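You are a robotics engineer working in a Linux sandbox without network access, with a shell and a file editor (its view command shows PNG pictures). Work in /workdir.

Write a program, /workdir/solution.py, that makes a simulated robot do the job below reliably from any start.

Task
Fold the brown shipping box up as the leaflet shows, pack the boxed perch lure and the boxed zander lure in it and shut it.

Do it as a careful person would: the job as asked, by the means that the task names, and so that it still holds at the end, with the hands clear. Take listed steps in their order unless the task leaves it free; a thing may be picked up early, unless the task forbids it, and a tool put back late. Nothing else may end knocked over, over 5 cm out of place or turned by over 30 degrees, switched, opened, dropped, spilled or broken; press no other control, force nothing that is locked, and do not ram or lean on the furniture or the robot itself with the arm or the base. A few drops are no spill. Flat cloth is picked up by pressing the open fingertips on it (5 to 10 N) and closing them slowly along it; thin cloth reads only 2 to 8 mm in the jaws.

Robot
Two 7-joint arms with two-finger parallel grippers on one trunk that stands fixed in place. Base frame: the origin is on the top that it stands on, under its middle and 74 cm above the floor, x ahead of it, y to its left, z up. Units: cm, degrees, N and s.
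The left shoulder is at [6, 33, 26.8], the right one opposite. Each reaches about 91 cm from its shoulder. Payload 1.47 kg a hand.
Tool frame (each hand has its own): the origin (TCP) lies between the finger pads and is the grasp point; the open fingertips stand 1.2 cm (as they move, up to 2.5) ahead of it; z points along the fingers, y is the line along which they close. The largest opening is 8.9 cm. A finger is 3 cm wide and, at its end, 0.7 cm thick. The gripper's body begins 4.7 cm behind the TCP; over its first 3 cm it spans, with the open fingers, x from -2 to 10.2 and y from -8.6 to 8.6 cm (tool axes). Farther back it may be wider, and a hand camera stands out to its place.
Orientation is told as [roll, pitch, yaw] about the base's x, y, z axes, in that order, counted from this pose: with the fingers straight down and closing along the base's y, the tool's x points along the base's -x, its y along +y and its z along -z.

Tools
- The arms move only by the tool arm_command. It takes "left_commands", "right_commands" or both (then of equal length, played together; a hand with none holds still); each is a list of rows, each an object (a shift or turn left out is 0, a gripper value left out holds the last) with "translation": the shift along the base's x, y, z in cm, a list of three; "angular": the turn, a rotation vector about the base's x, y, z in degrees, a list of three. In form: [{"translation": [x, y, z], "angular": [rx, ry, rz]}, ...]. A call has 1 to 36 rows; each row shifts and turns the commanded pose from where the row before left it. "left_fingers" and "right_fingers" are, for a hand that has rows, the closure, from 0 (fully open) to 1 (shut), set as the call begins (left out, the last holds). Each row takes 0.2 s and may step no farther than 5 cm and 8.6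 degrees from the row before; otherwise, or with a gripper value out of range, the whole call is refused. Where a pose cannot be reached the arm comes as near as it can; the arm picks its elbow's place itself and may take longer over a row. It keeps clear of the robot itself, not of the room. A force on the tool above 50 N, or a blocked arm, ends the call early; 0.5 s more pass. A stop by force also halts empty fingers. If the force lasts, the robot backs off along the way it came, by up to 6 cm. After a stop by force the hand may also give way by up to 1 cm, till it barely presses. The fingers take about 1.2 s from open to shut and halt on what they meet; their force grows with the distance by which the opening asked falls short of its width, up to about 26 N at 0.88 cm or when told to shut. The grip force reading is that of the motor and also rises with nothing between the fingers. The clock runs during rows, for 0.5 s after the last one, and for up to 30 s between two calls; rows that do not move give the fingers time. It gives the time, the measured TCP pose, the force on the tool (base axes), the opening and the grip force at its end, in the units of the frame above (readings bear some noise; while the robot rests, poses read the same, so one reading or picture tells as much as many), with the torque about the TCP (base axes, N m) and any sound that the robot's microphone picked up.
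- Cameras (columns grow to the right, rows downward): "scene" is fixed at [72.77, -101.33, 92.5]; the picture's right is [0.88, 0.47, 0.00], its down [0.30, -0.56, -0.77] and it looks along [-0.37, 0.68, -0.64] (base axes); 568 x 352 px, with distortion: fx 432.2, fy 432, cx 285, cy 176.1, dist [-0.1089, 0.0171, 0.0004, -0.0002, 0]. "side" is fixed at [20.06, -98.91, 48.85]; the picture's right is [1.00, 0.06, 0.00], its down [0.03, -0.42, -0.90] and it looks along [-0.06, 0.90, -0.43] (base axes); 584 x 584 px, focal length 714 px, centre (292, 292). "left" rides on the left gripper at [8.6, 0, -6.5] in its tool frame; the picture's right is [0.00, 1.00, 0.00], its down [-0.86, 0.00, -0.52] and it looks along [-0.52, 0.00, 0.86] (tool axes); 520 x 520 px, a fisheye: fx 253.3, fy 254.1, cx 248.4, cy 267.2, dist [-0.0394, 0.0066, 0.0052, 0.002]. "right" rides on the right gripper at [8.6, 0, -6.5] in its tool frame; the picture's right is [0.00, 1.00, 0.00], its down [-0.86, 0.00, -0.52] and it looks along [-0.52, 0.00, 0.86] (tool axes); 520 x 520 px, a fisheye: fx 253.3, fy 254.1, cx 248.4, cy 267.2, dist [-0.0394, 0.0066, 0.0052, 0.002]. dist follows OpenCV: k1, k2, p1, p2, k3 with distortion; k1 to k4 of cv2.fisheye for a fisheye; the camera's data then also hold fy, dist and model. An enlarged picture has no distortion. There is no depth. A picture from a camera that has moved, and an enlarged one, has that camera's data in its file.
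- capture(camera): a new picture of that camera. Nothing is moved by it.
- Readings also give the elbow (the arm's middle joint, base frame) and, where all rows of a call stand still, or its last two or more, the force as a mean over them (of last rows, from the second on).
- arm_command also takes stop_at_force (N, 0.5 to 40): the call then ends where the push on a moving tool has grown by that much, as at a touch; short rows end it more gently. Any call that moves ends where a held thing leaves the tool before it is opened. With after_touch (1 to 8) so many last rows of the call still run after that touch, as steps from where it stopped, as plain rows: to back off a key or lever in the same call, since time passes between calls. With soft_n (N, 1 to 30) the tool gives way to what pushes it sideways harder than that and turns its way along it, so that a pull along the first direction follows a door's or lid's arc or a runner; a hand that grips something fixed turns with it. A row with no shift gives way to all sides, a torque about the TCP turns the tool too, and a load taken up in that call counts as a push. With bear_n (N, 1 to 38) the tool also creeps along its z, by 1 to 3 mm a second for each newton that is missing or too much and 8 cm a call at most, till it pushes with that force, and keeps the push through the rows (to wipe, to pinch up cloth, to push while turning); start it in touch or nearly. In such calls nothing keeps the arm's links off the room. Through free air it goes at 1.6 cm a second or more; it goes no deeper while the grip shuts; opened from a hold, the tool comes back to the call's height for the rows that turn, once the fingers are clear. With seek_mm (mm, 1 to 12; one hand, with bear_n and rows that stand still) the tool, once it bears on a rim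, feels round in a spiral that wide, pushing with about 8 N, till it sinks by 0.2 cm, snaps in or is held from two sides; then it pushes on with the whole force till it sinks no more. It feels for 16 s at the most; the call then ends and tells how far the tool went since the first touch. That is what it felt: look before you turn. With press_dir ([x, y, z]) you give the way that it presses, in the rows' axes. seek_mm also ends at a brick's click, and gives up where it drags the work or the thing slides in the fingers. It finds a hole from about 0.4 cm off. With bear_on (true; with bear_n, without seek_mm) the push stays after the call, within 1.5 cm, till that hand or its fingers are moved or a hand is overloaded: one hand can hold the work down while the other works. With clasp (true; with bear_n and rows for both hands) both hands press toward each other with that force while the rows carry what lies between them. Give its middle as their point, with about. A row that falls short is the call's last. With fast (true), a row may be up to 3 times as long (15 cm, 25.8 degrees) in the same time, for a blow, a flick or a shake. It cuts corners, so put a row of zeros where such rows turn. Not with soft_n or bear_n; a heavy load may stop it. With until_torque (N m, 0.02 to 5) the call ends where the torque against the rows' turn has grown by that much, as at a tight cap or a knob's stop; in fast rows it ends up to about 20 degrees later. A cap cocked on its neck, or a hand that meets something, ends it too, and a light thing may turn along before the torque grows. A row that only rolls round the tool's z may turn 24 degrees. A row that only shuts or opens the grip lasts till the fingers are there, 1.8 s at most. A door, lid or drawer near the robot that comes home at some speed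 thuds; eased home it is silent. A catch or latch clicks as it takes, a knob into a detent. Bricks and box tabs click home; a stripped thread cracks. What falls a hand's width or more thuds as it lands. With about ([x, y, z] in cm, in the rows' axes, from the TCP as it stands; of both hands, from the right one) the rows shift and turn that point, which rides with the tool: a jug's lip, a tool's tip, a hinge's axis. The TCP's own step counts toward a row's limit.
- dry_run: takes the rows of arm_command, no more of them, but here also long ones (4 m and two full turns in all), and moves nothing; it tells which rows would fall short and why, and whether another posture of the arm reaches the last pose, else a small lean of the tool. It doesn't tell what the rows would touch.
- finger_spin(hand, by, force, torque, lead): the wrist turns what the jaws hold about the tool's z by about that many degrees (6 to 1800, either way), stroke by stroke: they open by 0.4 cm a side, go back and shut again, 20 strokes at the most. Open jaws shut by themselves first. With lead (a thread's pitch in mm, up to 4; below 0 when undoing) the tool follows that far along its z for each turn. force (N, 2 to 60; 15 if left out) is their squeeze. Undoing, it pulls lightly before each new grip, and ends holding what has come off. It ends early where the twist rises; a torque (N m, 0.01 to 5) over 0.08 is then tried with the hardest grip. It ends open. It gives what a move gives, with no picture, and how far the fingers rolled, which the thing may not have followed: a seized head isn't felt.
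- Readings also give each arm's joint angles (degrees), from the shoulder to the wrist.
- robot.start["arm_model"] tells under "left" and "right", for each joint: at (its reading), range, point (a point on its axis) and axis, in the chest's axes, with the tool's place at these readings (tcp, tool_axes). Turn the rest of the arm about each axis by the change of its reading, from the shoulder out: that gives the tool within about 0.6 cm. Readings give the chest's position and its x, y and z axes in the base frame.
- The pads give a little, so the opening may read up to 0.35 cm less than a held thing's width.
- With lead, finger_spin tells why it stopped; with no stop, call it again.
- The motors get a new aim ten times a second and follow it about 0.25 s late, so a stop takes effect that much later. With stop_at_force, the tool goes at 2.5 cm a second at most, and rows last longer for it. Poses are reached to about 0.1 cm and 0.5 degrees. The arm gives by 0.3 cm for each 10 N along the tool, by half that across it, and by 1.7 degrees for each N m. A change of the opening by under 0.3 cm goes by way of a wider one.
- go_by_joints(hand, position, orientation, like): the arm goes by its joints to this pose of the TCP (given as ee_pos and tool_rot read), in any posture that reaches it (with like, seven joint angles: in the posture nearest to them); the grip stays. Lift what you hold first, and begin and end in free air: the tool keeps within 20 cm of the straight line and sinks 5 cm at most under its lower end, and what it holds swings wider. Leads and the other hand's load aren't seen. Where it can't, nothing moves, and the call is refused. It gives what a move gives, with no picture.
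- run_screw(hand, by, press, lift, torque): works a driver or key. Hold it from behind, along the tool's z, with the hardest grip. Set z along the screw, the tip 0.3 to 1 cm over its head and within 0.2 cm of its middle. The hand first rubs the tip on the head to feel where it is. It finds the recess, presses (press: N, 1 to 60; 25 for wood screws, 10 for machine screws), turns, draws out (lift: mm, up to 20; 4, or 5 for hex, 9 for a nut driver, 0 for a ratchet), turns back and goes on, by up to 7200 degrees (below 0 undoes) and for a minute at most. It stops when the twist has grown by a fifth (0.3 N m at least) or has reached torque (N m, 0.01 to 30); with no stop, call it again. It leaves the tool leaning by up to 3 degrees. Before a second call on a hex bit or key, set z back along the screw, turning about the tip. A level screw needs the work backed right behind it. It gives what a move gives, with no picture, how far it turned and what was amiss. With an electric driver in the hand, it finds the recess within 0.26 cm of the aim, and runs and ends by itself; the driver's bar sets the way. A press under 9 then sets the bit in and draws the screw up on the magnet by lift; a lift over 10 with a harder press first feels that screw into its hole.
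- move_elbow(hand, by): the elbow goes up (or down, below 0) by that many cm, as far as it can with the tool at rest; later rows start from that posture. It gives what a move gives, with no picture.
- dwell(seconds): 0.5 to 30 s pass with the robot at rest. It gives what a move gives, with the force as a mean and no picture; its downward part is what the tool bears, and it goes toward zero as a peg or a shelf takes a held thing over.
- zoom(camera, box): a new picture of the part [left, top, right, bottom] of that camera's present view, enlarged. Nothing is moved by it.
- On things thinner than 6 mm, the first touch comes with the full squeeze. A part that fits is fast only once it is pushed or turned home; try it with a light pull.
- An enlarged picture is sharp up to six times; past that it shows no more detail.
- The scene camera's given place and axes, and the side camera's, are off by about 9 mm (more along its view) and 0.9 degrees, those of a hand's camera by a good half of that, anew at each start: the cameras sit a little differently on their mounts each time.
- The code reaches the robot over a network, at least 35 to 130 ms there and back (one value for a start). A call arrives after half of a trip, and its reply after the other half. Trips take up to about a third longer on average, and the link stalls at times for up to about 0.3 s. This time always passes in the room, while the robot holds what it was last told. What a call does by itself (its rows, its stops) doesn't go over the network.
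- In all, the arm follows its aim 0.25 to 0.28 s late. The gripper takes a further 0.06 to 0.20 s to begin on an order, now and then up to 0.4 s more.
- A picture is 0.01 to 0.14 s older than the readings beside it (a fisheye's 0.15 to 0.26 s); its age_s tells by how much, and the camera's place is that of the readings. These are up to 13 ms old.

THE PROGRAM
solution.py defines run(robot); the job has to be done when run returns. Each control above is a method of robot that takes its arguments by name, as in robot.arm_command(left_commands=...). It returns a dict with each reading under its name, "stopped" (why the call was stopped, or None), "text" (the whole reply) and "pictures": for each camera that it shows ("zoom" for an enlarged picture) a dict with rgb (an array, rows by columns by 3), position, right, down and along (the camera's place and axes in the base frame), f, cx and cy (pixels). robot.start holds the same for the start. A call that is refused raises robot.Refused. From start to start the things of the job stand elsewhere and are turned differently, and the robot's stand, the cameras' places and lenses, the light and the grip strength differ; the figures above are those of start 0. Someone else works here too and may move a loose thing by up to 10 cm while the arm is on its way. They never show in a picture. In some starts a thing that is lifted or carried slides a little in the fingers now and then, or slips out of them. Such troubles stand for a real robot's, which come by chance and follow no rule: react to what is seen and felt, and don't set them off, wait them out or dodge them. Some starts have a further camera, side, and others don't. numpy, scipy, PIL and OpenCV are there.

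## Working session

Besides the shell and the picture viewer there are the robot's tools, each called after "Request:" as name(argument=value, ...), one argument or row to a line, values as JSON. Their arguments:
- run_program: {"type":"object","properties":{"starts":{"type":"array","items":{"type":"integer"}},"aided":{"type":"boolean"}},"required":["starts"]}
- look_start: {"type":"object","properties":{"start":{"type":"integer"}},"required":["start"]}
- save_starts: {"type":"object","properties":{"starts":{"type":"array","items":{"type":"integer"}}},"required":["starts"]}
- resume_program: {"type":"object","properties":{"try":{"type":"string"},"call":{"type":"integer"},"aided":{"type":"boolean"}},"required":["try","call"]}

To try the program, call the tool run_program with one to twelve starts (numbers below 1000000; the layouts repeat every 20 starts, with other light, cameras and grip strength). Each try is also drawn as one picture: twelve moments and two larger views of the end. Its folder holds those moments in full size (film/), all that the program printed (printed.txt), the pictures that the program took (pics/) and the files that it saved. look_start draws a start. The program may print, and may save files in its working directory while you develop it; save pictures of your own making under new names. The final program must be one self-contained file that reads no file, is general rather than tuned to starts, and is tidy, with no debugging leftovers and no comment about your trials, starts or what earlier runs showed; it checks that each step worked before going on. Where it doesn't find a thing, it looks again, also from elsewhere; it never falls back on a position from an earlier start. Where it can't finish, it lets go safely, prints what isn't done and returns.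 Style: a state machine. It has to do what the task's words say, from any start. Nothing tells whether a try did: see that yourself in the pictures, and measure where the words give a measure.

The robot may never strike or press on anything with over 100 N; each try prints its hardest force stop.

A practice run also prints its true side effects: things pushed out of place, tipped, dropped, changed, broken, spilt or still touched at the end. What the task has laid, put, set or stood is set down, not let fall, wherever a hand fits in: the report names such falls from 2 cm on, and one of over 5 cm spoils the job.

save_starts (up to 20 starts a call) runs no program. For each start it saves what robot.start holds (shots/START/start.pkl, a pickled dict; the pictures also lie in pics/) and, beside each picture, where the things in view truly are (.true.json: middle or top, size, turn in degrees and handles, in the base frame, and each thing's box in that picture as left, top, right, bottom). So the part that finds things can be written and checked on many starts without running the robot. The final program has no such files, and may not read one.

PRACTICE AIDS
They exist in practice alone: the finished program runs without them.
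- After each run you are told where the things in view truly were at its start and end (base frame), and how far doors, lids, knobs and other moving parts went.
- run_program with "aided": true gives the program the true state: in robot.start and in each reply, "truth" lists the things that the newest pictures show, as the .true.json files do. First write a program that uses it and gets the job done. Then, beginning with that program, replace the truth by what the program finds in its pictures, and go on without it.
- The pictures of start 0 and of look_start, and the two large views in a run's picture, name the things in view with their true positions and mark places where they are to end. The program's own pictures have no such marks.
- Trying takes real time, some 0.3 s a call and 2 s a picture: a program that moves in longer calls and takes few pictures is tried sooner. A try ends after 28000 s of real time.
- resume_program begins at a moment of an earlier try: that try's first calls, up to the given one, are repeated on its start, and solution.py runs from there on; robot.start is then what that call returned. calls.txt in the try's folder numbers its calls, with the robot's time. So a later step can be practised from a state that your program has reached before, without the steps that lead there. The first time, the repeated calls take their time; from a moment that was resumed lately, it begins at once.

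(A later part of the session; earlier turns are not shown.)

```bash
cd /workdir; cat dev/src/h*.py
```

```text
# ---------------------------------------------------------------- planning

ENOUGH = 0.7


class Rehearsal:
    """A crew that only notes the poses that a recipe goes through and the spots that need the table under them."""

    def __init__(self, thing):
        self.thing, self.moments, self.spots = thing, [], []

    def angle(self, panel):
        return self.thing.angles.get(panel, 0)

    def begin(self, *poses, opening=0, helper_opening=0):
        self.moments, self.openings = [np.array(poses)], (opening, helper_opening if len(poses) > 1 else WIDEST)

    def move(self, ways, **_):
        self.moments += side_by_side([ways.get(role, [pose]) for role, pose in zip((WORKER, HELPER), self.moments[-1])])

    def work(self, *poses, opening=None, **options):
        return self.move({WORKER: poses}, opening=None if opening is None else {WORKER: opening}, **options)

    def lower(self, role, pose):
        if self.move({role: [pose]}, step=1, stop_at_force=6):
            raise Setback('a hand met something on its way down')

    def hold(self, pose, force):
        self.lower(HELPER, backed(pose, 0.9))
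        self.move({HELPER: [backed(pose, 0.9)]}, rest=8, bear_n=force, bear_on=True, press_dir=[0, 0, -1])
        self.stands_on(pose)

    def stands_on(self, pose):
        self.spots.append(position(backed(pose, -tip_ahead(0))))

    def wait(self, seconds):
        pass

    def push(self, direction):
        return np.inf

    def shortfall(self):
        return np.zeros(3)


def rehearse(recipe, thing):
    rehearsal = Rehearsal(thing)
    recipe(rehearsal)
    rehearsal.moments = thinned(filled_in(rehearsal.moments * (1 + (len(rehearsal.moments) == 1)), 2, 6), 2, 6)
    return rehearsal


@dataclass
class Plan:
    """A recipe with its hands (worker first) and, for each, the posture, pose and opening to begin with."""
    recipe: object
    hands: tuple
    joints: tuple
    poses: tuple
    openings: tuple
    ways: np.ndarray
    score: float


class Planner:
    """Finds hands and postures for a recipe, and places where the box leaves room for the next steps."""
    STYLES = vec((0, 1), (18, 1), (36, 1), (12, -1), (36, -1))

    def __init__(self, hands, room):
        self.hands, self.room = hands, room
        self.posts = np.minimum(stand_distance(MAP), stand_distance(MAP + 10 * Z))
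        self.failed, self.shunned = [], {hand: np.zeros((0, 7)) for hand in SIDE}
        self.places, self.known = None, {}

    def lay_grid(self, yaw):
        """The places that the box may be brought to; what is found out about them is kept."""
        self.places, self.known = block(range(3, 46, 3), range(-27, 28, 3), yaw + np.arange(0, 360, 10)), {}

    def arm_room(self, hand, joints, picking=False):
        balls = arm_balls(hand, joints)
        return np.min([joint_room(joints), own_room(balls), self.room.clearance(balls, picking)], 0), balls

    def support(self, poses, spots):
        return (-on_map(self.room.off_table, apply(poses, vec(*spots))) - 2).min(-1) if spots else np.full(poses.shape[:-2], 9.)

    def parking(self, hand):
        """Postures out of the way, with the camera on the middle of the table."""
        poses = np.array([finger(vec(x, y * SIDE[hand], z), unit(vec(ahead, SIDE[hand], 0)))
                          for x, y, z, ahead in ((36, 29, 26, 0.5), (36, 33, 33, -1), (44, 32, 33, 0.5), (30, 33, 52, 0.5))])
        joints = np.concatenate([joints_for(hand, poses, swivel, 1) for swivel in (15, 40)])
        return joints[self.arm_room(hand, joints)[0] > 0]

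    def cast(self, recipes, thing, workers=tuple(SIDE), needed=0.):
        """The best plan for the recipes with the thing where it lies, or None; earlier recipes are preferred."""
        best = None
        for rank, recipe in enumerate(recipes):
            rehearsal = rehearse(recipe, thing)
            ways = (thing.pose @ rehearsal.moments).swapaxes(0, 1)
            if best and best.score > 5 or self.support(thing.pose, rehearsal.spots) < needed:
                continue
            for worker in workers:
                hands = (worker, OTHER[worker])
                second = self.tracks(hands[1], ways[1] if len(ways) > 1 else None, False, needed)
                first = self.tracks(worker, ways[0], thing.shape is CARD, needed) if second else []
                for (joints, balls, merit), (others, other_balls, other_merit) in itertools.product(first, second):
                    room = mutual_room(balls, other_balls, len(ways) > 1).min()
                    score = min(room, 3) + merit + other_merit - 0.1 * rank
                    if room > needed and (best is None or score > best.score):
                        poses = (ways[0, 0], ways[1, 0] if len(ways) > 1 else tool_pose(hands[1], others))
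                        best = Plan(recipe, hands, (joints, others), poses, rehearsal.openings, ways, score)
        return best

    def plan(self, step, box, needed=0.):
        return self.cast(step.recipes, box, step.hands, needed) if self.suits(step, box, box.place) else None

    def tracks(self, hand, way, picking, needed):
        """The first postures from which a hand gets through a way (or stands by), each with its balls along it and a merit."""
        joints = self.parking(hand) if way is None else postures(hand, way[0])
        joints = joints[(self.arm_room(hand, joints)[0] > needed) & (length(joints[:, None] - self.shunned[hand]) > 12).all(1)]
        if not len(joints):
            return []
        joints = joints[:, None] if way is None else follow(hand, joints, way)
        room, balls = self.arm_room(hand, joints, picking)
        room, first = np.minimum(room, wrist_room(joints)).min(1), joints[:, 0]
        merit = np.minimum(room, 3) - 2 * (first[:, 5] < 0) - length(first - self.hands.joints(hand)) / 200
        return list(zip(first[room > needed], balls[room > needed], merit[room > needed]))

    def sweep(self, hand, way, poses):
        """Roughly, for each style of posture and each pose of the box: the room that an arm has on a way, and its balls."""
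        style, pose = np.indices((len(self.STYLES), len(poses))).reshape(2, -1)
        room, live = np.where(self.STYLES[style, 1] > 0, 3, 1.2), np.arange(len(pose))
        balls, before = np.zeros((len(pose), len(way), len(BALLS), 3), np.float32), np.full((len(pose), 7), np.nan)
        for n, tool in enumerate(way):
            if n and np.allclose(tool, way[n - 1]):
                balls[live, n] = balls[live, n - 1]
                continue
            joints = joints_for(hand, poses[pose[live]] @ tool, *self.STYLES[style[live]].T)
            steady = ~(np.abs(joints - before[live]) > 90).any(1)
            before[live], room[live] = joints, np.min([room[live], joint_room(joints) * steady, wrist_room(joints)], 0)
            live = live[room[live] > ENOUGH]
            own, balls[live, n] = self.arm_room(hand, before[live])
            room[live] = np.minimum(room[live], own)
            live = live[room[live] > ENOUGH]
        return room.reshape(len(self.STYLES), -1), balls.reshape(len(self.STYLES), len(poses), *balls.shape[1:])

    def estimate(self, name, recipes, box, numbers, workers=tuple(SIDE)):
        """Roughly, the room (up to 3 cm) that the best of the recipes leaves with the box at these places of the grid."""
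        known = self.known.setdefault((name, *workers), np.full(len(self.places), np.nan))
        new = numbers[np.isnan(known[numbers])]
        best, poses = np.full(len(new), ENOUGH), placed(self.places[new])
        for recipe, worker in itertools.product(recipes if len(new) else [], workers):
            rehearsal = rehearse(recipe, box)
            ways = thinned(rehearsal.moments, 7, 25).swapaxes(0, 1)
            room, live, balls = self.support(poses, rehearsal.spots)[None], np.arange(len(new)), None
            for hand, way in list(zip((worker, OTHER[worker]), ways))[::-1]:
                hopeful = (room.max(0) > best[live]) & (best[live] < 2)
                room, live, others = room[:, hopeful], live[hopeful], None if balls is None else balls[:, hopeful]
                if not len(live):
                    break
                own, balls = self.sweep(hand, way, poses[live])
                room = np.minimum(room[:, None], own)
                if others is not None:
                    a, b, n = np.nonzero(room > best[live])
                    room[a, b, n] = np.minimum(room[a, b, n], mutual_room(others[a, n], balls[b, n], True).min(-1))
                room = room.max(0)
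            best[live] = np.maximum(best[live], room.max(0))
        known[new] = best * (best > ENOUGH)
        return known[numbers]

    def box_room(self, box, places):
        """How clear the box is of everything at each place, and how far its flat parts reach under the robot's feet."""
        local, poses = box.shape.surface(box.angles, 3.5)[0], placed(places)
        points, now = apply(poses, local), apply(box.pose, local)
        posts = on_map(self.posts, points)
        room = np.minimum(on_map(np.minimum(self.room.tall, self.room.low), points) - 1.5, np.where(local[:, 2] > 1, posts - 2, 9))
        lowest, highest = np.minimum((-20, self.room.span[0]), now.min(0)[:2]), np.maximum((99, self.room.span[1]), now.max(0)[:2])
        room = np.minimum(room, np.minimum(points[..., :2] - lowest, highest - points[..., :2]).min(2)).min(1)
        return np.minimum(room, self.support(poses, [(0, 7, 0), (-3, -2, 0), (3, -2, 0)]) - 1), np.maximum(0.5 - posts.min(1), 0)

    def suits(self, step, box, places):
        """Whether at each place the panels that the step raises are free of the robot's feet, and it has not failed there twice."""
        before, after = (BLANK.surface(angles, 3.5)[0] for angles in (box.angles, {**box.angles, **step.leaves}))
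        raised = np.concatenate([before, after])[np.tile(length(after - before) > 1, 2)]
        free = on_map(self.posts, apply(placed(places), raised)).min(-1, initial=9) > 1
        near = [(length((places - place)[..., :2]) < 4) & (np.abs(wrap((places - place)[..., 2])) < 15)
                for name, place in self.failed if name == step.name]
        return free & (np.sum(near, 0) < 2)

    def gains(self, stages, box, numbers):
        """For these places of the grid, how many of the next steps seem to fit there, with a little extra for spare room."""
        gain, live = np.zeros(len(numbers)), np.arange(len(numbers))
        for stage in stages:
            rooms = np.zeros((len(stage), len(live)))
            for room, step in zip(rooms, stage):
                suited = self.suits(step, box, self.places[numbers[live]])
                room[suited] = self.estimate(step.name, step.recipes, box, numbers[live[suited]], step.hands)
            gain[live] += ((rooms > 0) * (0.7 + 0.1 * rooms)).sum(0)
            live = live[(rooms > 0).all(0)]
            box = box.changed(**{panel: angle for step in stage for panel, angle in step.leaves.items()})
            if not len(live):
                break
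        return gain

    def relocation(self, stages, box):
        """A plan that takes the box toward a better place for the next steps, and the place where it leaves it."""
        grips = {panel: [finger(vec(x, y, 3.1), way * along) for way in (1, -1)] for panel, x, y, along in
                 (('inner wall', 0, -6.3, X), ('right side', 9.4, 0, Y), ('left side', -9.4, 0, Y)) if 75 < box.angles.get(panel, 0) < 105}
        if not grips and np.abs(wrap(self.places[:, 2] - box.place[2])).min() > 2:
            self.lay_grid(box.place[2])
        places = self.places
        start = np.argmin(length(wrap(places - box.place)))
        room, under = self.box_room(box, places)
        passable = room > min(room[start], 0) - 0.3
        if grips:
            passable[passable] = np.max([self.estimate(panel, [partial(stand_by, pose=grip) for grip in poses], box, np.flatnonzero(passable))
                                         for panel, poses in grips.items()], 0) > 0
        else:
            passable &= places[:, 2] == places[start, 2]
        toll = 1 + np.maximum(3 - room, 0) ** 2 / 2 + under
        passable[start] = True
        costs, _ = cheapest_ways(places, np.where(passable, toll, np.inf), start)
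        goals = np.flatnonzero(np.isfinite(costs) & (room > 0) & (length(wrap(places - box.place)) > 1))
        gains = self.gains(stages, box, goals)
        for goal in goals[np.argsort(0.006 * costs[goals] + 0.3 * under[goals] - gains - 100 * (gains > 0))][:min(40, (gains > 0).sum())]:
            if not any(self.plan(step, box.changed(places[goal]), 0.5) for step in stages[0]):
                continue
            for _ in range(4):
                costs, before = cheapest_ways(places, np.where(passable, toll, np.inf), start)
                if not np.isfinite(costs[goal]):
                    break
                way = [goal]
                while way[0] != start and before[way[0]] != start:
                    way.insert(0, before[way[0]])
                for count in sorted({math.ceil(min(len(way), 99 if grips else 4) * share) for share in (1, 0.8, 0.6, 0.45, 0.3, 0.15)})[::-1]:
                    plan = self.cast(self.shoves(box, places[way[:count]], grips), box)
                    if plan:
                        return plan, places[way[count - 1]]
                passable[way[0]] = way[0] == start
        raise Stuck('there is no place for the box where the arms can do the next step')

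    @staticmethod
    def shoves(box, places, grips):
        """The recipes that take the box through these places."""
        way = np.linalg.inv(box.pose) @ placed(places)
        if grips:
            return [partial(slide_box, grip=grip, way=way) for poses in grips.values() for grip in poses]
        offset = position(way[-1])
        return [partial(drag_blank, press=finger(vec(x, y, 0.3) - offset * (1 / DRAG_SHARE - 1) / 2, out), offset=offset)
                for x, y in ((0, 0), (0, 10), (0, -10), (9, 0), (-9, 0), (0, 19)) for out in (X, Y, -X, -Y)]


def cheapest_ways(places, toll, start):
    """Dijkstra's search over a grid of places that wraps round in yaw; a toll per place weighs the way through it."""
    shape = [len(np.unique(axis)) for axis in places.T]
    numbers = np.pad(np.arange(len(places)).reshape(shape), ((1, 1), (1, 1), (0, 0)), mode='edge')
    here = np.arange(len(places))
    pairs = np.unique(np.concatenate([np.column_stack([here, np.roll(numbers, step, (0, 1, 2))[1:-1, 1:-1].ravel()])
                                      for step in itertools.product((-1, 0, 1), repeat=3)]), axis=0)
    a, b = pairs[np.isfinite(toll[pairs]).all(1) & (pairs[:, 0] != pairs[:, 1])].T
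    weights = length(wrap(places[a] - places[b]) * (1, 1, 0.2)) * (toll[a] + toll[b]) / 2
    return dijkstra(sparse.csr_matrix((weights, (a, b)), (len(places),) * 2), indices=start, return_predecessors=True)
```

```bash
cd /workdir; cat dev/src/i*.py; cat dev/hook.py
```

```text
# ---------------------------------------------------------------- the job

class Crew(Rehearsal):
    """Plays a recipe with the robot's hands."""

    def __init__(self, job, plan, thing):
        super().__init__(thing)
        self.job, self.hands = job, job.hands
        self.hand = dict(zip((WORKER, HELPER), plan.hands))

    def begin(self, *poses, **openings):
        self.move({role: [pose] for role, pose in zip(self.hand, poses)}, step=1.5)

    def move(self, ways, opening=None, **options):
        self.asked = next(iter(ways.values()))[-1]
        return self.hands.move({self.hand[role]: self.thing.pose @ np.array(way) for role, way in ways.items()},
                               opening={self.hand[role]: width for role, width in (opening or {}).items()}, **options)

    def hold(self, pose, force):
        super().hold(pose, force)
        if self.hands.force(self.hand[HELPER])[2] < force / 2:
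            raise Setback('the holding finger found nothing to bear on')
        self.job.confirm(self.thing, self.hand[WORKER])

    def wait(self, seconds):
        self.hands.wait(seconds)

    def push(self, direction):
        return self.hands.force(self.hand[WORKER]) @ self.thing.pose[:3, :3] @ direction

    def shortfall(self):
        return position(np.linalg.inv(self.thing.pose) @ self.hands.aim[self.hand[WORKER]]) - position(self.asked)


TABLE = Thing('table', BOARD, np.zeros(3))
SURVEY = [((33, 19, 29), (1, 0, 0), 0), ((30, 15, 29), (-0.9, -0.44, 0), -28)]


class Job:
    """The state machine: each state is a method that returns the next one."""

    def __init__(self, robot):
        self.hands = Hands(robot)
        self.room = Room(self.hands)
        self.eyes = Eyes(self.hands, self.room)
        self.planner = Planner(self.hands, self.room)
        self.stages, self.step, self.plan = stages(), None, None
        self.box = self.board = None
        self.lures, self.packed, self.carrier = {}, set(), None
        self.tries = Counter()

    def run(self):
        state = self.survey
        while state:
            try:
                state = state()
            except Setback as setback:
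                print(f'Setback: {setback}.')
                state = self.recover
            except Stuck as reason:
                print(f'Cannot go on: {reason}.')
                state = self.finish

    def count(self, what, limit):
        self.tries[what] += 1
        if self.tries[what] > limit:
            raise Stuck(f'too many tries to {what}')

    def is_done(self, step):
        if step.lure:
            return step.lure in self.packed
        return all(low <= self.box.angles.get(panel, 0) <= high for panel, (low, high) in step.limits.items())

    def left_to_do(self):
        stages = [[step for step in stage if not (self.box and self.is_done(step))] for stage in self.stages]
        return [stage for stage in stages if stage]

    # ------------------------------------------------------------ states

    def survey(self):
        """Looks the table over with both hands and finds the blank, the board, the leaflet and the table's edge."""
        self.count('survey the table', 3)
        pictures = []
        for point, out, lean in SURVEY:
            left, right = (finger(vec(*point) * (1, side, 1), unit(vec(*out) * (1, side, 1)), lean) for side in (1, -1))
            self.approach(self.planner.cast([partial(stand_by, pose=left, helper=right)], TABLE, ['left']))
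            pictures += self.eyes.look()
        self.eyes.learn_table_colour(pictures)
        box = self.eyes.search(Thing('box', BLANK), pictures)
        if box is None or self.eyes.quality(box, pictures)[0] < 0.5:
            raise Setback('the blank was not found')
        self.box = self.eyes.fit(box, pictures, reaches=(0.7, 0.4, 0.4, 0.3), learn=True)
        self.board = self.eyes.search(Thing('box', BOARD), pictures, ~self.box.footprint(1))
        chart(self.room, self.eyes, pictures, self.box, self.board)
        self.planner.lay_grid(self.box.place[2])
        return self.choose

    def choose(self):
        """Picks the next step that can be done with the box where it is."""
        stages = self.left_to_do()
        if not stages:
            return self.finish
        first = stages[0][0]
        if first.lure and first.lure not in self.lures:
            self.step = first
            return self.find_lure
        options = [(self.planner.plan(step, self.box), step) for step in stages[0]]
        self.plan, self.step = max(options, key=lambda option: option[0].score if option[0] else -np.inf)
        if self.plan is None:
            return self.relocate
        return self.pick if self.step.lure else self.fold

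    def relocate(self):
        self.count('move the box', 30)
        self.step = None
        plan, place = self.planner.relocation(self.left_to_do(), self.box)
        self.play(plan, self.box)
        self.box.place = place
        self.track(self.box, self.eyes.look())
        return self.choose

    def fold(self):
        self.count(self.step.name, 6)
        self.play(self.plan, self.box)
        self.box.angles.update(self.step.leaves)
        return self.inspect

    def inspect(self):
        pictures = self.eyes.look()
        self.box = self.eyes.measure(self.box, pictures, self.step.limits)
        self.track(self.box, pictures)
        if self.is_done(self.step):
            print(f'Done: {self.step.name}.')
        else:
            print(f'Not done yet: {self.step.name}.')
            self.planner.failed.append((self.step.name, self.box.place))
        return self.choose

    def find_lure(self):
        """Looks at the board from one side after another till the lure shows."""
        name = self.step.lure
        self.count(f'find the {name} lure', 8)
        self.view(self.board, self.tries[f'find the {name} lure'])
        pictures = self.eyes.look()
        lure = self.eyes.search(Thing(name, CARD, level=BOARD_TOP), pictures)
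        if lure is None or self.eyes.quality(lure, pictures)[0] < 0.4:
            return self.find_lure
        for slant in (0, 20, -20):
            picks = [partial(pick_case, way=way, slant=slant) for way in (1, -1)]
            self.step.hands = [hand for hand in SIDE if self.planner.cast(picks, lure, [hand], 0.5)]
            if self.step.hands:
                self.step.recipes = [partial(recipe, slant=slant) for recipe in self.step.recipes]
                self.lures[name] = lure, picks
                return self.choose
        raise Stuck(f'no hand reaches the {name} lure')

    def pick(self):
        self.count(self.step.name, 8)
        hand, (lure, picks) = self.plan.hands[0], self.lures.pop(self.step.lure)
        self.play(self.planner.cast(picks, lure, [hand]), lure)
        if abs(self.hands.opening(hand) - CASE[1]) > 0.6:
            raise Setback('the lure is not in the hand')
        self.carrier = hand
        return self.put

    def put(self):
        self.play(self.planner.cast(self.step.recipes, self.box, [self.carrier]), self.box)
        self.carrier = None
        self.eyes.look()
        self.packed.add(self.step.lure)
        return self.choose

    def recover(self):
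        """Lets go, lifts the hands and looks at the box anew."""
        self.count('recover', 25)
        self.withdraw()
        if self.box is None:
            return self.survey
        self.track(self.box, self.eyes.look())
        return self.inspect if self.step and not self.step.lure else self.choose

    def finish(self):
        try:
            self.withdraw()
        except Setback as setback:
            print(f'The hands could not be lifted: {setback}.')
        left = [step.name for stage in self.left_to_do() for step in stage]
        print(f'Not done: {"; ".join(left)}.' if left else 'The box is folded, packed and shut.')

    # ------------------------------------------------------------ what the states share

    def withdraw(self):
        self.hands.wait(0.5)
        for hand in SIDE:
            pose = self.hands.aim[hand] = self.hands.pose(hand)
            if 0.15 < self.hands.opening(hand) < 1.5:
                self.hands.open({hand: 3})
            if pose[2, 3] < 16:
                self.hands.move({hand: [shift((17 - pose[2, 3]) * Z) @ pose]}, step=1.2)

    def view(self, thing, number):
        """Brings a hand's camera over a thing, from another side for each `number`."""
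        for turned in (0, 40, -40, 80, -80, 120, -120, 160):
            outs = [turn(Z, 100 * number + turned + side)[:3, 0] for side in (0, 180)]
            plan = self.planner.cast([partial(stand_by, pose=finger(d * out + 19 * Z, out)) for out in outs for d in (2, 7)], thing, needed=0.5)
            if plan:
                return self.approach(plan)
        raise Setback('no hand can be brought to look there')

    def track(self, thing, pictures):
        """Finds the thing again, near its last place or else anywhere."""
        found = self.eyes.fit(thing, pictures)
        if self.eyes.quality(found, pictures)[0] < 0.4:
            found = self.eyes.search(thing, pictures)
            if found is None or self.eyes.quality(found, pictures)[0] < 0.4:
                raise Setback(f'the {thing.name} was not found')
        thing.place = found.place

    def confirm(self, thing, *cameras):
        """Takes a last look before a thing is touched."""
        before = thing.place
        self.track(thing, self.eyes.look(*cameras))
        if length(wrap(thing.place - before) * (1, 1, 0.3)) > 2:
            raise Setback(f'the {thing.name} has moved')

    def play(self, plan, thing):
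        try:
            self.approach(plan)
            self.hands.check_reach(dict(zip(plan.hands, plan.ways)))
            self.confirm(thing)
            plan.recipe(Crew(self, plan, thing))
        except OutOfReach as refusal:
            for hand in refusal.hands:
                self.planner.shunned[hand] = np.vstack([self.planner.shunned[hand], plan.joints[plan.hands.index(hand)]])
            raise

    def approach(self, plan):
        """Takes both hands to where a plan begins, one after the other, parking them first if they are in each other's way."""
        if plan is None:
            raise Setback('the arms cannot reach there')
        widths = {hand: width for hand, width in zip(plan.hands, plan.openings) if width is not None}
        goals = [(hand, joints, pose) for hand, joints, pose in zip(plan.hands, plan.joints, plan.poses)]
        parks = [(hand, joints, None) for hand in SIDE if hand != self.carrier for joints in self.planner.parking(hand)[::2]]
        detours = [[]] + [[park] for park in parks] + [[a, b] for a, b in itertools.permutations(parks, 2) if a[0] != b[0]]
        for detour, order in itertools.product(detours, (goals, goals[::-1])):
            at, legs = {hand: self.hands.joints(hand) for hand in SIDE}, []
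            for n, (hand, joints, pose) in enumerate(detour + order):
                clearance = partial(self.clearance, hand, at[OTHER[hand]])
                if np.abs(joints - at[hand]).max() < 1.5:
                    continue
                if n <= len(detour) and mutual_room(arm_balls(hand, joints), arm_balls(OTHER[hand], at[OTHER[hand]]), False) < 0:
                    break
                waypoints = route(at[hand], joints, clearance)
                if waypoints is None:
                    break
                legs.append((hand, waypoints, pose))
                at[hand] = joints
            else:
                self.hands.open({hand: min(width, self.hands.opening(hand)) for hand, width in widths.items()})
                for leg in legs:
                    travel(self.hands, *leg)
                return self.hands.open(widths)
        raise Setback('no free way was found for the arms')

    def clearance(self, hand, other_joints, joints):
        """How clear an arm on its way is of the room, the table, the other arm and the box."""
        room, balls = self.planner.arm_room(hand, joints)
        low, radius = balls[..., WRIST_AND_HAND, :], RADIUS[WRIST_AND_HAND]
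        if hand == self.carrier:
            low = np.concatenate([low, apply(tool_pose(hand, joints), vec((5.5, 0, 2), (-5.5, 0, 2)))], -2)
            radius = np.r_[radius, 2, 2]
        gaps = low[..., 2] - 3.5
        if self.box:
            gaps = np.minimum(gaps, cKDTree(apply(self.box.pose, BLANK.surface(self.box.angles)[0])).query(low)[0] - 1)
        return np.stack([room, (gaps - radius).min(-1), mutual_room(balls, arm_balls(OTHER[hand], other_joints), False)], -1)


def run(robot):
    Job(robot).run()
import pickle, time, os
np.set_printoptions(precision=1, suppress=True, linewidth=200)
CHEAT = True
NAMES = {'lid flap': 'flap', 'right lid wing': 'right wing', 'left lid wing': 'left wing'}
def short(n): return n if n in ('lid', 'flap') else ''.join(w[0] for w in n.split())
class Spy:
    def __init__(s, robot):
        s.r, s.start, s.Refused, s.truth, s.n, s.job, s.clock = robot, robot.start, robot.Refused, {}, 0, None, 0
        s.log = open('log.txt', 'w'); s.note(robot.start); s.looks = 0; s.frame = np.eye(4)
    def note(s, r):
        s.clock = r.get('clock', s.clock)
        for t in r.get('truth') or []:
            n = t['name'].replace('brown shipping box ', ''); s.truth[NAMES.get(n, n)] = t
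    def say(s, *a): print(f'{s.n:3d} {s.clock:5.0f}', *a, file=s.log, flush=True)
    def angles(s): return {n: t['now'] for n, t in s.truth.items() if 'now' in t}
    def place(s, n='brown shipping box'): t = s.truth[n]; return vec(*t['centre'][:2], t['yaw'])
    def __getattr__(s, tool):
        def call(**k):
            try: r = getattr(s.r, tool)(**k)
            except s.Refused as e: s.n += 1; s.say(tool, 'REFUSED', e, *[f'{a}={np.round(v, 1).tolist()}' for a, v in k.items() if a in ('position', 'orientation', 'like')]); s.refused = k; raise
            s.n += 1; s.note(r)
            if tool in ('arm_command', 'go_by_joints', 'dwell'):
                hs = [h for h in SIDE if h + '_commands' in k or k.get('hand') == h or tool == 'dwell']; out = ''
                frame = np.linalg.inv(s.frame)
                for h in SIDE:
                    F = frame[:3, :3] @ vec(*r[h + '_force']); pose = shift(vec(*r[h + '_ee_pos']))
                    pose[:3, :3] = Rotation.from_euler('xyz', r[h + '_tool_rot'], degrees=True).as_matrix(); o = float(np.clip(r[h + '_opening'], 0, 8.9))
                    tip = position(frame @ backed(pose @ FINGERS_DOWN, -tip_ahead(o)))
                    if h in hs and tool != 'dwell' or length(F) > 2.5: out += f' {h[0]}{"*" * (h in hs)} tip{tip} F{F} o{o:.1f}'
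                    if tool == 'go_by_joints' and h in hs: out += f' q{np.round(r[h + "_joint angles"]).astype(int)} dq{np.abs(vec(*r[h + "_joint angles"]) - k["like"]).max():.0f}'
                extra = [l for l in r['text'].split('\n') if not l.startswith(('left_', 'right_', 'chest', 'clock', 'truth')) and len(l) < 400 and l.strip()]
                s.say(tool[:3], *[f'{a}={k[a]}' for a in ('stop_at_force', 'bear_n') if a in k], out, r.get('heard') or '', *extra[:3] * (bool(r['stopped']) or 'reach' in r['text']))
            if tool == 'dry_run' and 'fall short' in r['text']: s.say('dry_run', r['text'][:500])
            return r
        return call
def watched(robot):
    spy = Spy(robot); job = spy.job = Job(spy); look, measure, play, track = job.eyes.look, job.eyes.measure, job.play, job.track
    def state():
        return f'{spy.place()} ' + ' '.join(f'{short(n)}={a:.0f}' for n, a in sorted(spy.angles().items()) if abs(a) > 1.5) if 'brown shipping box' in spy.truth else ''
    def my_look(*cameras):
        P = look(*cameras); spy.looks += 1
        shots = [(p.hand, {k: (cv2.imencode('.png', np.asarray(v))[1] if k == 'rgb' else v) for k, v in p.shot.items()}) for p in P]
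        pickle.dump(dict(shots=shots, reading={k: v for k, v in job.hands.reading.items() if k != 'pictures'}, truth=dict(spy.truth), errors=dict(job.eyes.errors), colour=job.eyes.table_colour,
                         box=job.box and (job.box.place, dict(job.box.angles)), step=job.step and job.step.name, call=spy.n), open(f'look{spy.looks:03d}.pkl', 'wb'))
        spy.say(f'look{spy.looks}', state()); return P
    def my_measure(thing, P, panels):
        got = measure(thing, P, panels); true = spy.angles()
        line = 'measure ' + ' '.join(f'{short(n)} {got.angles[n]:.0f}/{true.get(n, np.nan):.0f}' for n in panels); spy.say(line); print('   ', line, '|', state())
        return got.changed(**{n: a for n, a in true.items() if n in panels}) if CHEAT else got
    def my_track(thing, P):
        before = thing.place
        try: track(thing, P)
        except Setback as lost:
            spy.say('LOST', lost)
            if not CHEAT: raise
        finally:
            n = 'brown shipping box' if thing.shape is BLANK else f'boxed {thing.name} lure'
            if n in spy.truth:
                e = wrap(thing.place - spy.place(n)); e[2] = e[2] if thing.shape is BLANK else (e[2] + 90) % 180 - 90
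                spy.say('track', thing.name, 'moved', wrap(thing.place - before), 'error', e, 'quality %.2f %d' % job.eyes.quality(thing, P), 'BIG' * bool(length(e[:2]) > .35 or abs(e[2]) > 1.6))
                if CHEAT and (length(e[:2]) > .6 or abs(e[2]) > 3): spy.say('CHEATED'); thing.place = thing.place - e
    def my_play(plan, thing):
        if plan:
            f = getattr(plan.recipe, 'func', plan.recipe).__name__; kw = getattr(plan.recipe, 'keywords', {})
            rank = [i for i, r in enumerate(job.step.recipes) if r is plan.recipe] if job.step else ''
            line = f'PLAY {f} {job.step.name if job.step else ""} {rank} {plan.hands[0]} {"".join("!" if j[5] < 0 else "." for j in plan.joints)} at {thing.place} score {plan.score:.1f} cpu {time.process_time():.0f}'
            spy.say(line); print(spy.n, line); spy.frame = thing.pose
        play(plan, thing)
    job.eyes.look, job.eyes.measure, job.play, job.track = my_look, my_measure, my_play, my_track
    global print
    plain = print
    def print(*a, **k):
        plain(*a, **k)
        if 'file' not in k and str(a[0]).startswith(('Setback', 'Not', 'Cannot')): spy.say(*a)
    return spy, job
LIMIT = 5
def run(robot):
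    spy, job = watched(robot); count = job.count
    def limited(what, limit):
        if job.tries['recover'] + len(job.planner.failed) >= LIMIT: raise Stuck('dev limit')
        count(what, limit)
    job.count = limited
    try: job.run(); job.eyes.look()
    except Exception:
        import traceback; spy.say(traceback.format_exc()); print('CRASH', traceback.format_exc()[-500:])
```

```bash
cd /workdir; cat dev/src/e*.py
```

```text
# ---------------------------------------------------------------- seeing

# A thing's colour next to the table's, as tests that must all hold: weights of log red, green and blue, and a least sum.
# The box is brown, the perch lure's card green and the zander lure's yellow.
TINTS = {'table': vec((-1, 0, 1, -0.16)), 'box': vec((1, 0, -1, 0.22)),
         'perch': vec((-1, 1.6, -0.6, 0.14), (-3, 3, 0, -0.15)),
         'zander': vec((-0.9, 1.9, -1, 0.19), (4, -4, 0, 0.16))}


def robot_blobs(hands, viewer):
    """Balls (centre, radius) that cover what the robot may hide from a hand's camera."""
    links = [(start, end, radius + 0.8) for start, end, radius in STAND]
    for hand in SIDE:
        joints = position(arm_frames(hand, hands.joints(hand)))
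        links += [(joints[a], joints[b], radius) for a, b, radius in ((0, 2, 8), (2, 4, 8.5), (4, 6, 6))
                  if hand != viewer or a == 0]
        half, tip = hands.opening(hand) / 2, tip_ahead(hands.opening(hand))
        parts = [((0, 0, -15), (0, 0, -7), 5.5), ((-4, 0, -10), (9, 0, -8.5), 3)] if hand != viewer else []
        for side in (1, -1):
            parts += [((x, side * (half + 0.5), tip - 0.6), (x, side * (half + 0.8), tip - 4), 1.15) for x in (-1, 0, 1)]
            parts += [((0, side * (half + 1), tip - 4.6), (0, side * (half + 3.8), tip - 6.4), 2),
                      ((0, side * (half + 3.8), tip - 6.4), (0, 0, -5), 2)]
        links += [(*apply(hands.pose(hand), vec(start, end)), radius) for start, end, radius in parts]
    return [(centre, radius) for start, end, radius in links
            for centre in np.linspace(np.maximum(start, (-99, -99, 0)), end, 2 + int(2 * length(end - start) / radius))]


class Picture:
    """A hand camera's picture in log colours, with a mask of what the robot does not hide."""

    def __init__(self, shot, hand, hands, eyes):
        self.shot, self.hand, self.eyes = shot, hand, eyes
        self.mount = shift(vec(*shot['position']))
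        self.mount[:3, :3] = np.column_stack([shot['right'], shot['down'], shot['along']])
        self.logs = np.log(cv2.GaussianBlur(np.asarray(shot['rgb'], np.float32), (0, 0), 0.7) + 4)
        self.bright, self.tints = self.logs.mean(2), {}
        clear = (self.bright > math.log(13)).astype(np.uint8)
        clear[int(shot['cy'] + 0.6 * shot['f']):] = 0
        centres, radii = map(np.array, zip(*robot_blobs(hands, hand)))
        pixels, ahead = self.project(centres)
        distances = length(centres - position(self.mount))
        for pixel, distance, radius in zip(pixels[ahead], distances[ahead], radii[ahead]):
            size = shot['f'] * math.asin(min(radius / distance, 0.6))
            cv2.circle(clear, np.round(pixel).astype(int).tolist(), round(size), 0, -1)
        self.clear = cv2.erode(clear, np.ones((7, 7)), borderValue=0)

    @property
    def pose(self):
        error = self.eyes.errors[self.hand]
        return self.mount @ moved(np.eye(4), error[:3], error[3:])

    def project(self, points, pose=None):
        pose = self.pose if pose is None else pose
        local = (points - position(pose)) @ pose[:3, :3]
        sideways = length(local[..., :2]) + 1e-9
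        angle = np.arctan2(sideways, local[..., 2])
        spread = angle * np.polyval([*self.shot['dist'][::-1], 1], np.minimum(angle, 1.4) ** 2) / sideways
        scale, centre = vec(self.shot['f'], self.shot['fy']), vec(self.shot['cx'], self.shot['cy'])
        return centre + scale * local[..., :2] * spread[..., None], angle < 1.45

    @staticmethod
    def sample(image, pixels):
        rows_and_columns = [pixels[..., 1].ravel(), pixels[..., 0].ravel()]
        return ndimage.map_coordinates(image, rows_and_columns, np.float32, order=1).reshape(pixels.shape[:-1])

    def at(self, image, points):
        """The image's values where these points show, and whether they show."""
        pixels, ahead = self.project(points)
        return self.sample(image, pixels), ahead & (self.sample(self.clear, pixels) > 0.5)

    def tint(self, name):
        """Above 0 where the colour is the thing's."""
        if name not in self.tints:
            colours = self.logs - self.eyes.table_colour[self.hand]
            self.tints[name] = np.min([colours @ test[:3] - test[3] for test in TINTS[name]], 0)
        return self.tints[name]

    def silhouette(self, thing):
        mask = np.zeros(self.clear.shape, np.uint8)
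        for frame, rim in zip(thing.frames(), thing.shape.rims):
            pixels, ahead = self.project(apply(frame, rim))
            if ahead.sum() > 2:
                cv2.fillPoly(mask, [np.round(pixels[ahead] * 16).astype(np.int32)], 1, shift=4)
        return mask


def in_sight(thing, points, eye):
    """Whether none of the thing's panels lies between the eye and each point."""
    free = np.ones(len(points), bool)
    for i, frame in enumerate(np.linalg.inv(thing.frames())):
        start, rays = apply(frame, points), apply(frame, eye[None]) - apply(frame, points)
        share = (thing.shape.height - start[:, 2]) / (rays[:, 2] + 1e-9)
        between = (share * length(rays) > 0.4) & (share < 1)
        free[between] &= ~thing.shape.covers(i, (start + share[:, None] * rays)[between], 0.1)
    return free


class Edges:
    """A thing's edges as one picture should show them, and how strongly it shows edges beside each."""
    OFFSETS = np.linspace(-1, 1, 41)

    def __init__(self, thing, picture, reach):
        shape, eye = thing.shape, position(picture.pose)
        frames = thing.frames()
        points = dot(frames[shape.owner, :3, :3], shape.marks[:, None]) + position(frames[shape.owner])
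        tangents = dot(frames[shape.owner, :3, :3], shape.tangents[:, None])
        self.marks = np.flatnonzero(picture.at(picture.clear, points)[1] & in_sight(thing, points, eye))
        points, tangents, owner = points[self.marks], tangents[self.marks], shape.owner[self.marks]
        across = unit(np.cross(tangents, points - eye))
        self.pixels = picture.project(points)[0]
        along = picture.project(points + 0.25 * tangents)[0] - self.pixels
        self.normals = unit(along[:, ::-1] * (1, -1))
        self.scale = np.abs(dot(picture.project(points + 0.1 * across)[0] - self.pixels, self.normals)) * 10
        self.share = np.minimum(length(along) * 4 / self.scale, 1)

        # Against the table an edge shows as a step in colour at the card's rim; against other card, as a change of brightness.
        covered = picture.silhouette(thing)
        probe = self.normals * (2 + 0.3 * self.scale[:, None])
        self.outward = np.round(picture.sample(covered, self.pixels - probe) - picture.sample(covered, self.pixels + probe))
        neighbour = np.where(shape.hinged[self.marks], np.array(shape.parents)[owner], owner)
        bulge = np.maximum(*[np.abs(dot(frames[i, :3, 2], across)) for i in (owner, neighbour)])
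        self.rim = self.outward * bulge * shape.thickness / 2 * self.scale
        self.steps = self.OFFSETS * np.maximum(reach * self.scale, 2.5)[:, None]
        line = self.pixels[:, None] + (self.rim[:, None] + self.steps)[..., None] * self.normals[:, None]
        strip = line + np.multiply.outer([-1, 0, 1], along)[:, :, None]
        slope = lambda image, half: (picture.sample(image, strip - half * self.normals[:, None])
                                     - picture.sample(image, strip + half * self.normals[:, None])).mean(0)
        colour = self.outward[:, None] * slope(picture.tint(thing.name), 1.5) / 0.1
        shade = np.abs(slope(picture.bright, 1)) / 0.05
        self.strength = np.where(self.outward[:, None] != 0, colour, shade) * picture.sample(picture.clear, line)

    def matches(self):
        """Each edge's distance in pixels from the best edge in the picture, and how far that is to be trusted."""
        best = np.argmax(np.sqrt(np.maximum(self.strength, 0)) * (1 - 0.4 * self.OFFSETS ** 2), 1)
        peak = self.strength[np.arange(len(best)), best]
        near = np.abs(self.steps - self.steps[np.arange(len(best)), best, None]) < 3
        weights = np.maximum(self.strength - 0.6 * peak[:, None], 0) * near + 1e-9
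        trust = np.clip(peak - 0.7, 0, 1) * self.share * np.where(self.outward != 0, 1, 0.15)
        return (weights * self.steps).sum(1) / weights.sum(1), trust * (best > 0) * (best < len(self.OFFSETS) - 1)

    def agreement(self):
        """For each edge, from -1 if the picture shows none near to 1 if it shows a clear one."""
        return np.clip((self.strength * (1 - 0.5 * self.OFFSETS ** 2)).max(1) - 1, -1, 1) * self.share


class Eyes:
    """Takes pictures, fits the things to them and learns on the way how the cameras sit on their mounts."""

    def __init__(self, hands, room):
        self.hands, self.room = hands, room
        self.errors = {hand: np.zeros(6) for hand in SIDE}
        self.certainty = np.diag(np.tile(1 / 0.4 ** 2, 12))
        self.table_colour = {}

    def look(self, *cameras):
        self.hands.wait(0.5)
        pictures = [Picture(self.hands.call('capture', camera=hand)['pictures'][hand], hand, self.hands, self)
                    for hand in cameras or SIDE]
        return pictures

    def learn_table_colour(self, pictures):
        """The table is the least red of what lies round the robot's feet."""
        for hand in SIDE:
            colours = []
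            for picture in (picture for picture in pictures if picture.hand == hand):
                pixels, ahead = picture.project(block(range(-4, 27), range(-36, 37), [0]))
                pixels = pixels[ahead & (picture.sample(picture.clear, pixels) > 0.5)].astype(int)
                colours.append(picture.logs[pixels[:, 1], pixels[:, 0]])
            colours = np.concatenate(colours)
            warmth = colours[:, 0] - colours[:, 2]
            self.table_colour[hand] = np.median(colours[np.abs(warmth - np.percentile(warmth, 15)) < 0.05], 0)

    def evidence(self, name, pictures, height):
        """A map of how much the pictures show of a thing's colour at that height: from -1 (none) to 1, and 0 where hidden."""
        seen = [picture.at(np.clip(picture.tint(name) * 15, -1, 1), MAP + height * Z) for picture in pictures]
        return sum(values * shown for values, shown in seen) / np.maximum(sum(shown * 1 for _, shown in seen), 1)

    def fit(self, thing, pictures, free=(), reaches=(1.2, 0.7, 0.4, 0.4), learn=False):
        """The thing, moved and with its `free` panels turned so that its edges lie on those in the pictures."""
        count = 3 + len(free)
        size = count + 12 + 6 * len(pictures)
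        prior = np.diag(np.r_[[0.01] * 3, [0.01] * len(free), [0] * 12, np.tile([100] * 3 + [50] * 3, len(pictures))])
        prior[count:count + 12, count:count + 12] = self.certainty + (0 if learn else 1e6) * np.eye(12)
        total = np.zeros(size)

        def altered(change):
            return thing.changed(thing.place + change[:3], **{name: thing.angles.get(name, 0) + change[3 + k] for k, name in enumerate(free)})

        def marks(change):
            frames = altered(change).frames()[thing.shape.owner]
            return dot(frames[:, :3, :3], thing.shape.marks[:, None]) + position(frames)

        for reach in reaches:
            points = marks(np.zeros(count))
            nudged = [marks(0.05 * step) for step in np.eye(count)]
            slopes, misses, trusts = [], [], []
            for n, picture in enumerate(pictures):
                edges = Edges(thing, picture, reach)
                seen = [picture.project(each[edges.marks])[0] for each in nudged]
                seen += [picture.project(points[edges.marks], picture.pose @ moved(np.eye(4), step[:3], step[3:]))[0] for step in 0.05 * np.eye(6)]
                effect = dot(np.array(seen) - edges.pixels, edges.normals).T / 0.05
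                slope = np.zeros((len(effect), size))
                slope[:, :count] = effect[:, :count]
                for first in (count + 6 * list(SIDE).index(picture.hand), count + 12 + 6 * n):
                    slope[:, first:first + 6] = effect[:, count:]
                slopes.append(slope)
                miss, trust = edges.matches()
                misses.append(miss)
                trusts.append(trust)
            slope, miss, trust = map(np.concatenate, (slopes, misses, trusts))
            change = np.zeros(size)
            for tolerance in np.geomspace(6 * reach, 0.8, 6):
                weights = trust / (1 + ((miss - slope @ change) / tolerance) ** 2) ** 2
                normal = slope.T * weights @ slope + prior
                change = np.linalg.solve(normal, slope.T * weights @ miss - prior @ total)
            thing = altered(change)
            total[:count + 12] += change[:count + 12]
            for k, hand in enumerate(SIDE):
                self.errors[hand] = self.errors[hand] + change[count + 6 * k:count + 6 * k + 6]
        if learn:
            self.certainty = np.linalg.inv(np.linalg.inv(normal)[count:count + 12, count:count + 12])
        return thing

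    def quality(self, thing, pictures):
        """How well the thing's outline agrees with the pictures, from -1 to 1, and on how many points that rests."""
        edges = [Edges(thing, picture, 0.35) for picture in pictures]
        agreement = np.concatenate([each.agreement()[each.outward != 0] for each in edges])
        return agreement.sum() / (sum(each.share[each.outward != 0].sum() for each in edges) + 5), len(agreement)

    def measure(self, thing, pictures, panels):
        """The thing with these panels at the angles that best explain the pictures."""
        for panel in panels:
            expected = thing.angles.get(panel, 0)
            angles = np.r_[expected, -8:130:6]
            scores = [self.likeness(thing.changed(**{panel: angle}), pictures) - abs(angle - expected) / 30 for angle in angles]
            thing = thing.changed(**{panel: angles[np.argmax(scores)]})
        return self.fit(thing, pictures, list(panels), (0.5, 0.4, 0.3))

    def likeness(self, thing, pictures):
        """How well the pictures show the thing's edges, and its colour within its outline."""
        score = 0
        for picture in pictures:
            colour = np.clip(picture.tint(thing.name) * 15, -1, 1) * picture.clear
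            pixels_per_cm = picture.shot['f'] / length(position(picture.pose) - position(thing.pose))
            score += Edges(thing, picture, 0.4).agreement().sum() + (colour * picture.silhouette(thing)).sum() / pixels_per_cm ** 2
        return score

    def search(self, thing, pictures, allowed=True):
        """The thing at the place where it best explains the pictures, anywhere on the `allowed` map cells."""
        width = np.ptp(np.concatenate(thing.shape.outlines)[:, 0 if thing.shape is not CARD else 1])
        points = thing.shape.surface(thing.angles, 3 if thing.shape is BLANK else 1.2)[0]
        if thing.shape is BOARD:
            points = points[~BOARD.covers(0, points, -2)]
        points = points + thing.level * Z
        heights, levels = np.unique(np.round(points[:, 2] / 1.5) * 1.5, return_inverse=True)
        evidence = np.array([self.evidence(thing.name, pictures, height) for height in heights])
        evidence -= ndimage.grey_opening(evidence, (1, int(width) + 4, int(width) + 4))
        evidence = np.pad(evidence * allowed, ((0, 0), (40, 40), (40, 40)))
        yaws = np.arange(0, 360 if thing.shape is BLANK else 180, 6)
        scores = np.zeros((len(yaws), *MAP_SHAPE), np.float32)
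        for score, yaw in zip(scores, yaws):
            for level, (i, j) in zip(levels, np.round(apply(turn(Z, yaw), points)[:, :2]).astype(int) + 40):
                score += evidence[level, i:i + MAP_SHAPE[0], j:j + MAP_SHAPE[1]]
        peaks = np.argwhere((scores == ndimage.maximum_filter(scores, 7, mode='wrap')) & (scores > max(0.5 * scores.max(), 0)))
        peaks = sorted(peaks, key=lambda peak: -scores[tuple(peak)])[:5]
        found = [self.fit(thing.changed(vec(*MAP[i, j, :2], yaws[k])), pictures, reaches=(2, 1.2, 0.7, 0.4)) for k, i, j in peaks]
        return max(found, key=lambda each: np.prod(self.quality(each, pictures)), default=None)
```

```bash
cd /workdir; awk '$1>=160 && $1<=200' runs/053_start15/log.txt | cut -c1-220
```

```text
160   393 arm  l* tip[11.1  0.4  4. ] F[ 6.2 -1.1  0.1] o0.0 r tip[-5.1  0.3  0.5] F[-3.9 -4.4 20.3] o0.0 
161   395 arm  l* tip[14.   0.3 12. ] F[-0.4  0.6  0.4] o0.0 r tip[-5.1  0.3  0.5] F[-4.3 -3.8 24.1] o0.0 
162   396 arm  r* tip[-7.3  0.1 11.5] F[ 1.  -0.6  0.6] o0.0 
163   397 dwe  
165   397 look22 [39.  -5.9  5. ] lbe=86 lfe=87 ls=86 rbe=86 rfe=85 rs=88
165   397 measure rbe 86/86
165   397 track box moved [-0. -0. -0.] error [-0.2 -0.  -0.1] quality 0.84 305 
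165   397 PLAY fold_front fold the front wall [0] right .. at [ 38.8  -5.9 364.9] score 7.1 cpu 98
166   406 go_  r* tip[  1.  -22.4  10. ] F[ 0.1 -0.5 -0.3] o0.0 q[-36 -16  43 148  16  45  80] dq1 
167   408 go_  l* tip[-3.2  5.7 11.9] F[0.2 1.  0. ] o0.0 q[-31 -34  78 141  54  43 105] dq1 
169   409 dwe  
171   409 look23 [39.  -5.9  5. ] lbe=86 lfe=87 ls=86 rbe=86 rfe=85 rs=88
171   409 track box moved [ 0.1 -0.   0.1] error [-0.1 -0.  -0.1] quality 0.63 157 
172   410 arm  l* tip[-3.1  5.7 11.9] F[0.9 0.  0.4] o0.0 r* tip[  1.1 -22.5  10. ] F[0.6 0.1 0.2] o0.0 
173   415 arm stop_at_force=6  l* tip[-1.5  3.5  1.1] F[-0.4 -0.3  0. ] o0.0 
174   418 arm bear_n=34  l* tip[-1.4  3.3  0.5] F[-9.3  5.  34.1] o0.0 
175   419 dwe  l* tip[-1.4  3.3  0.5] F[-8.3  5.2 33.6] o0.0 
176   419 look24 [39.1 -6.   5. ] lbe=86 lfe=87 ls=86 rbe=86 rfe=85 rs=88
176   419 track box moved [ 0.1 -0.  -0.1] error [-0.1  0.  -0.2] quality 0.89 55 
177   424 arm stop_at_force=6  l tip[-1.3  3.3  0.5] F[-7.4  5.2 33. ] o0.0 r* tip[  1.2 -21.9   0.7] F[ 0.9 -0.3 -0.2] o0.0 
178   426 arm stop_at_force=2  l tip[-1.3  3.3  0.5] F[-8.5  4.3 32.6] o0.0 r* tip[  1.2 -21.9   0. ] F[-0.5  0.4  1.7] o0.0  right joints allow a turn about the tool's z of: [70.0, -320.0] stopped in row 8 (right hand):
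179   428 arm  l tip[-1.3  3.3  0.5] F[-7.7  4.2 32.7] o0.0 r* tip[  1.1 -21.    0. ] F[-0.2 -3.8  0.8] o0.0 
180   429 arm  l tip[-1.3  3.3  0.5] F[-6.7  5.1 31.9] o0.0 r* tip[  1.1 -21.    0. ] F[-0.6 -6.8  1.4] o0.0 
181   437 arm  l tip[-1.3  3.3  0.5] F[-7.8  4.4 34.7] o0.0 r* tip[  1.1 -16.7   9.3] F[ 0.5 -3.4  0.6] o0.0 
182   438 arm  l tip[-1.3  3.2  0.5] F[-7.8  4.6 35.1] o0.0 r* tip[  1.1 -15.3  10.3] F[ 0.2 -1.9  1. ] o0.0 
183   442 arm  l tip[-1.2  3.2  0.5] F[-7.1  3.7 34.7] o0.0 r* tip[ 1.1 -8.4 10. ] F[ 0.2 -0.4  1.1] o0.0 
184   450 arm  l tip[-1.2  3.2  0.5] F[-5.5  3.8 32.8] o0.0 r* tip[ 1.2 -0.8  4.4] F[-0.4  0.9  2.9] o0.0 
185   452 arm  l tip[-1.2  3.2  0.5] F[-5.   4.2 34.1] o0.0 r* tip[ 1.1 -1.6  2.2] F[0.5 1.6 2.8] o0.0 
186   454 arm  l tip[-1.2  3.3  0.5] F[-6.6  3.8 32.6] o0.0 r* tip[ 1.2 -2.   0.8] F[0.7 1.9 0.3] o0.0 
187   461 arm  l tip[-1.   2.4  0.6] F[ 1.  -7.1 32.2] o0.0 r* tip[ 1.1 -4.4  1.6] F[-3.5 17.2  2.2] o0.0 
188   462 arm stop_at_force=8  l tip[-1.   2.4  0.6] F[ 0.8 -8.1 32.5] o0.0 r* tip[ 1.2 -4.7  1.5] F[-0.7  0.3  1. ] o0.0  right joints allow a turn about the tool's z of: [50.0, -340.0] stopped in row 4 (right hand): th
189   466 arm  l tip[-1.   2.4  0.6] F[ 0.1 -8.4 34. ] o0.0 r* tip[ 1.3 -4.   0.6] F[ 1.4  2.6 -0.2] o0.0 
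190   469 arm  l tip[-1.   2.4  0.6] F[ 0.1 -8.2 33.8] o0.0 r* tip[ 1.2 -6.1  7.4] F[-0.4  0.2  0.6] o0.0 
191   472 arm  l tip[-1.   2.4  0.6] F[ 0.4 -6.8 34.8] o0.0 r* tip[ 1.2 -6.   5.6] F[-0.4 -0.5  0.1] o0.0 
192   474 arm  l tip[-1.   2.4  0.6] F[-0.6 -7.2 34.5] o0.0 r* tip[  1.2 -10.2  11.9] F[0.3 0.2 0.5] o0.0 
193   475 arm  l* tip[-3.   5.6 10.2] F[ 0.   0.1 -0.6] o0.0 
194   476 dwe  
196   476 look25 [39.2 -6.7  3. ] fw=41 iw=42 lbe=82 lfe=87 ls=86 rbe=86 rfe=87 rs=88 wt=45
196   476 measure fw 40/41 iw 2/42
196   476 LOST the box was not found
196   476 track box moved [0. 0. 0.] error [ 0.1  0.  -0.1] quality 0.35 162 
196   476 Not done yet: fold the front wall.
196   476 PLAY fold_front fold the front wall [0] right .. at [ 39.3  -6.7 362.9] score 8.8 cpu 105
197   485 go_  r* tip[  1.1 -22.4  10.1] F[0.4 0.7 0.8] o0.0 q[  5 -12   1 149   0  44  93] dq1 
198   486 go_  l* tip[-3.2  5.7 11.9] F[-0.9 -0.3  0. ] o0.0 q[-30 -24  78 140  43  37 110] dq1 
200   487 dwe  
```

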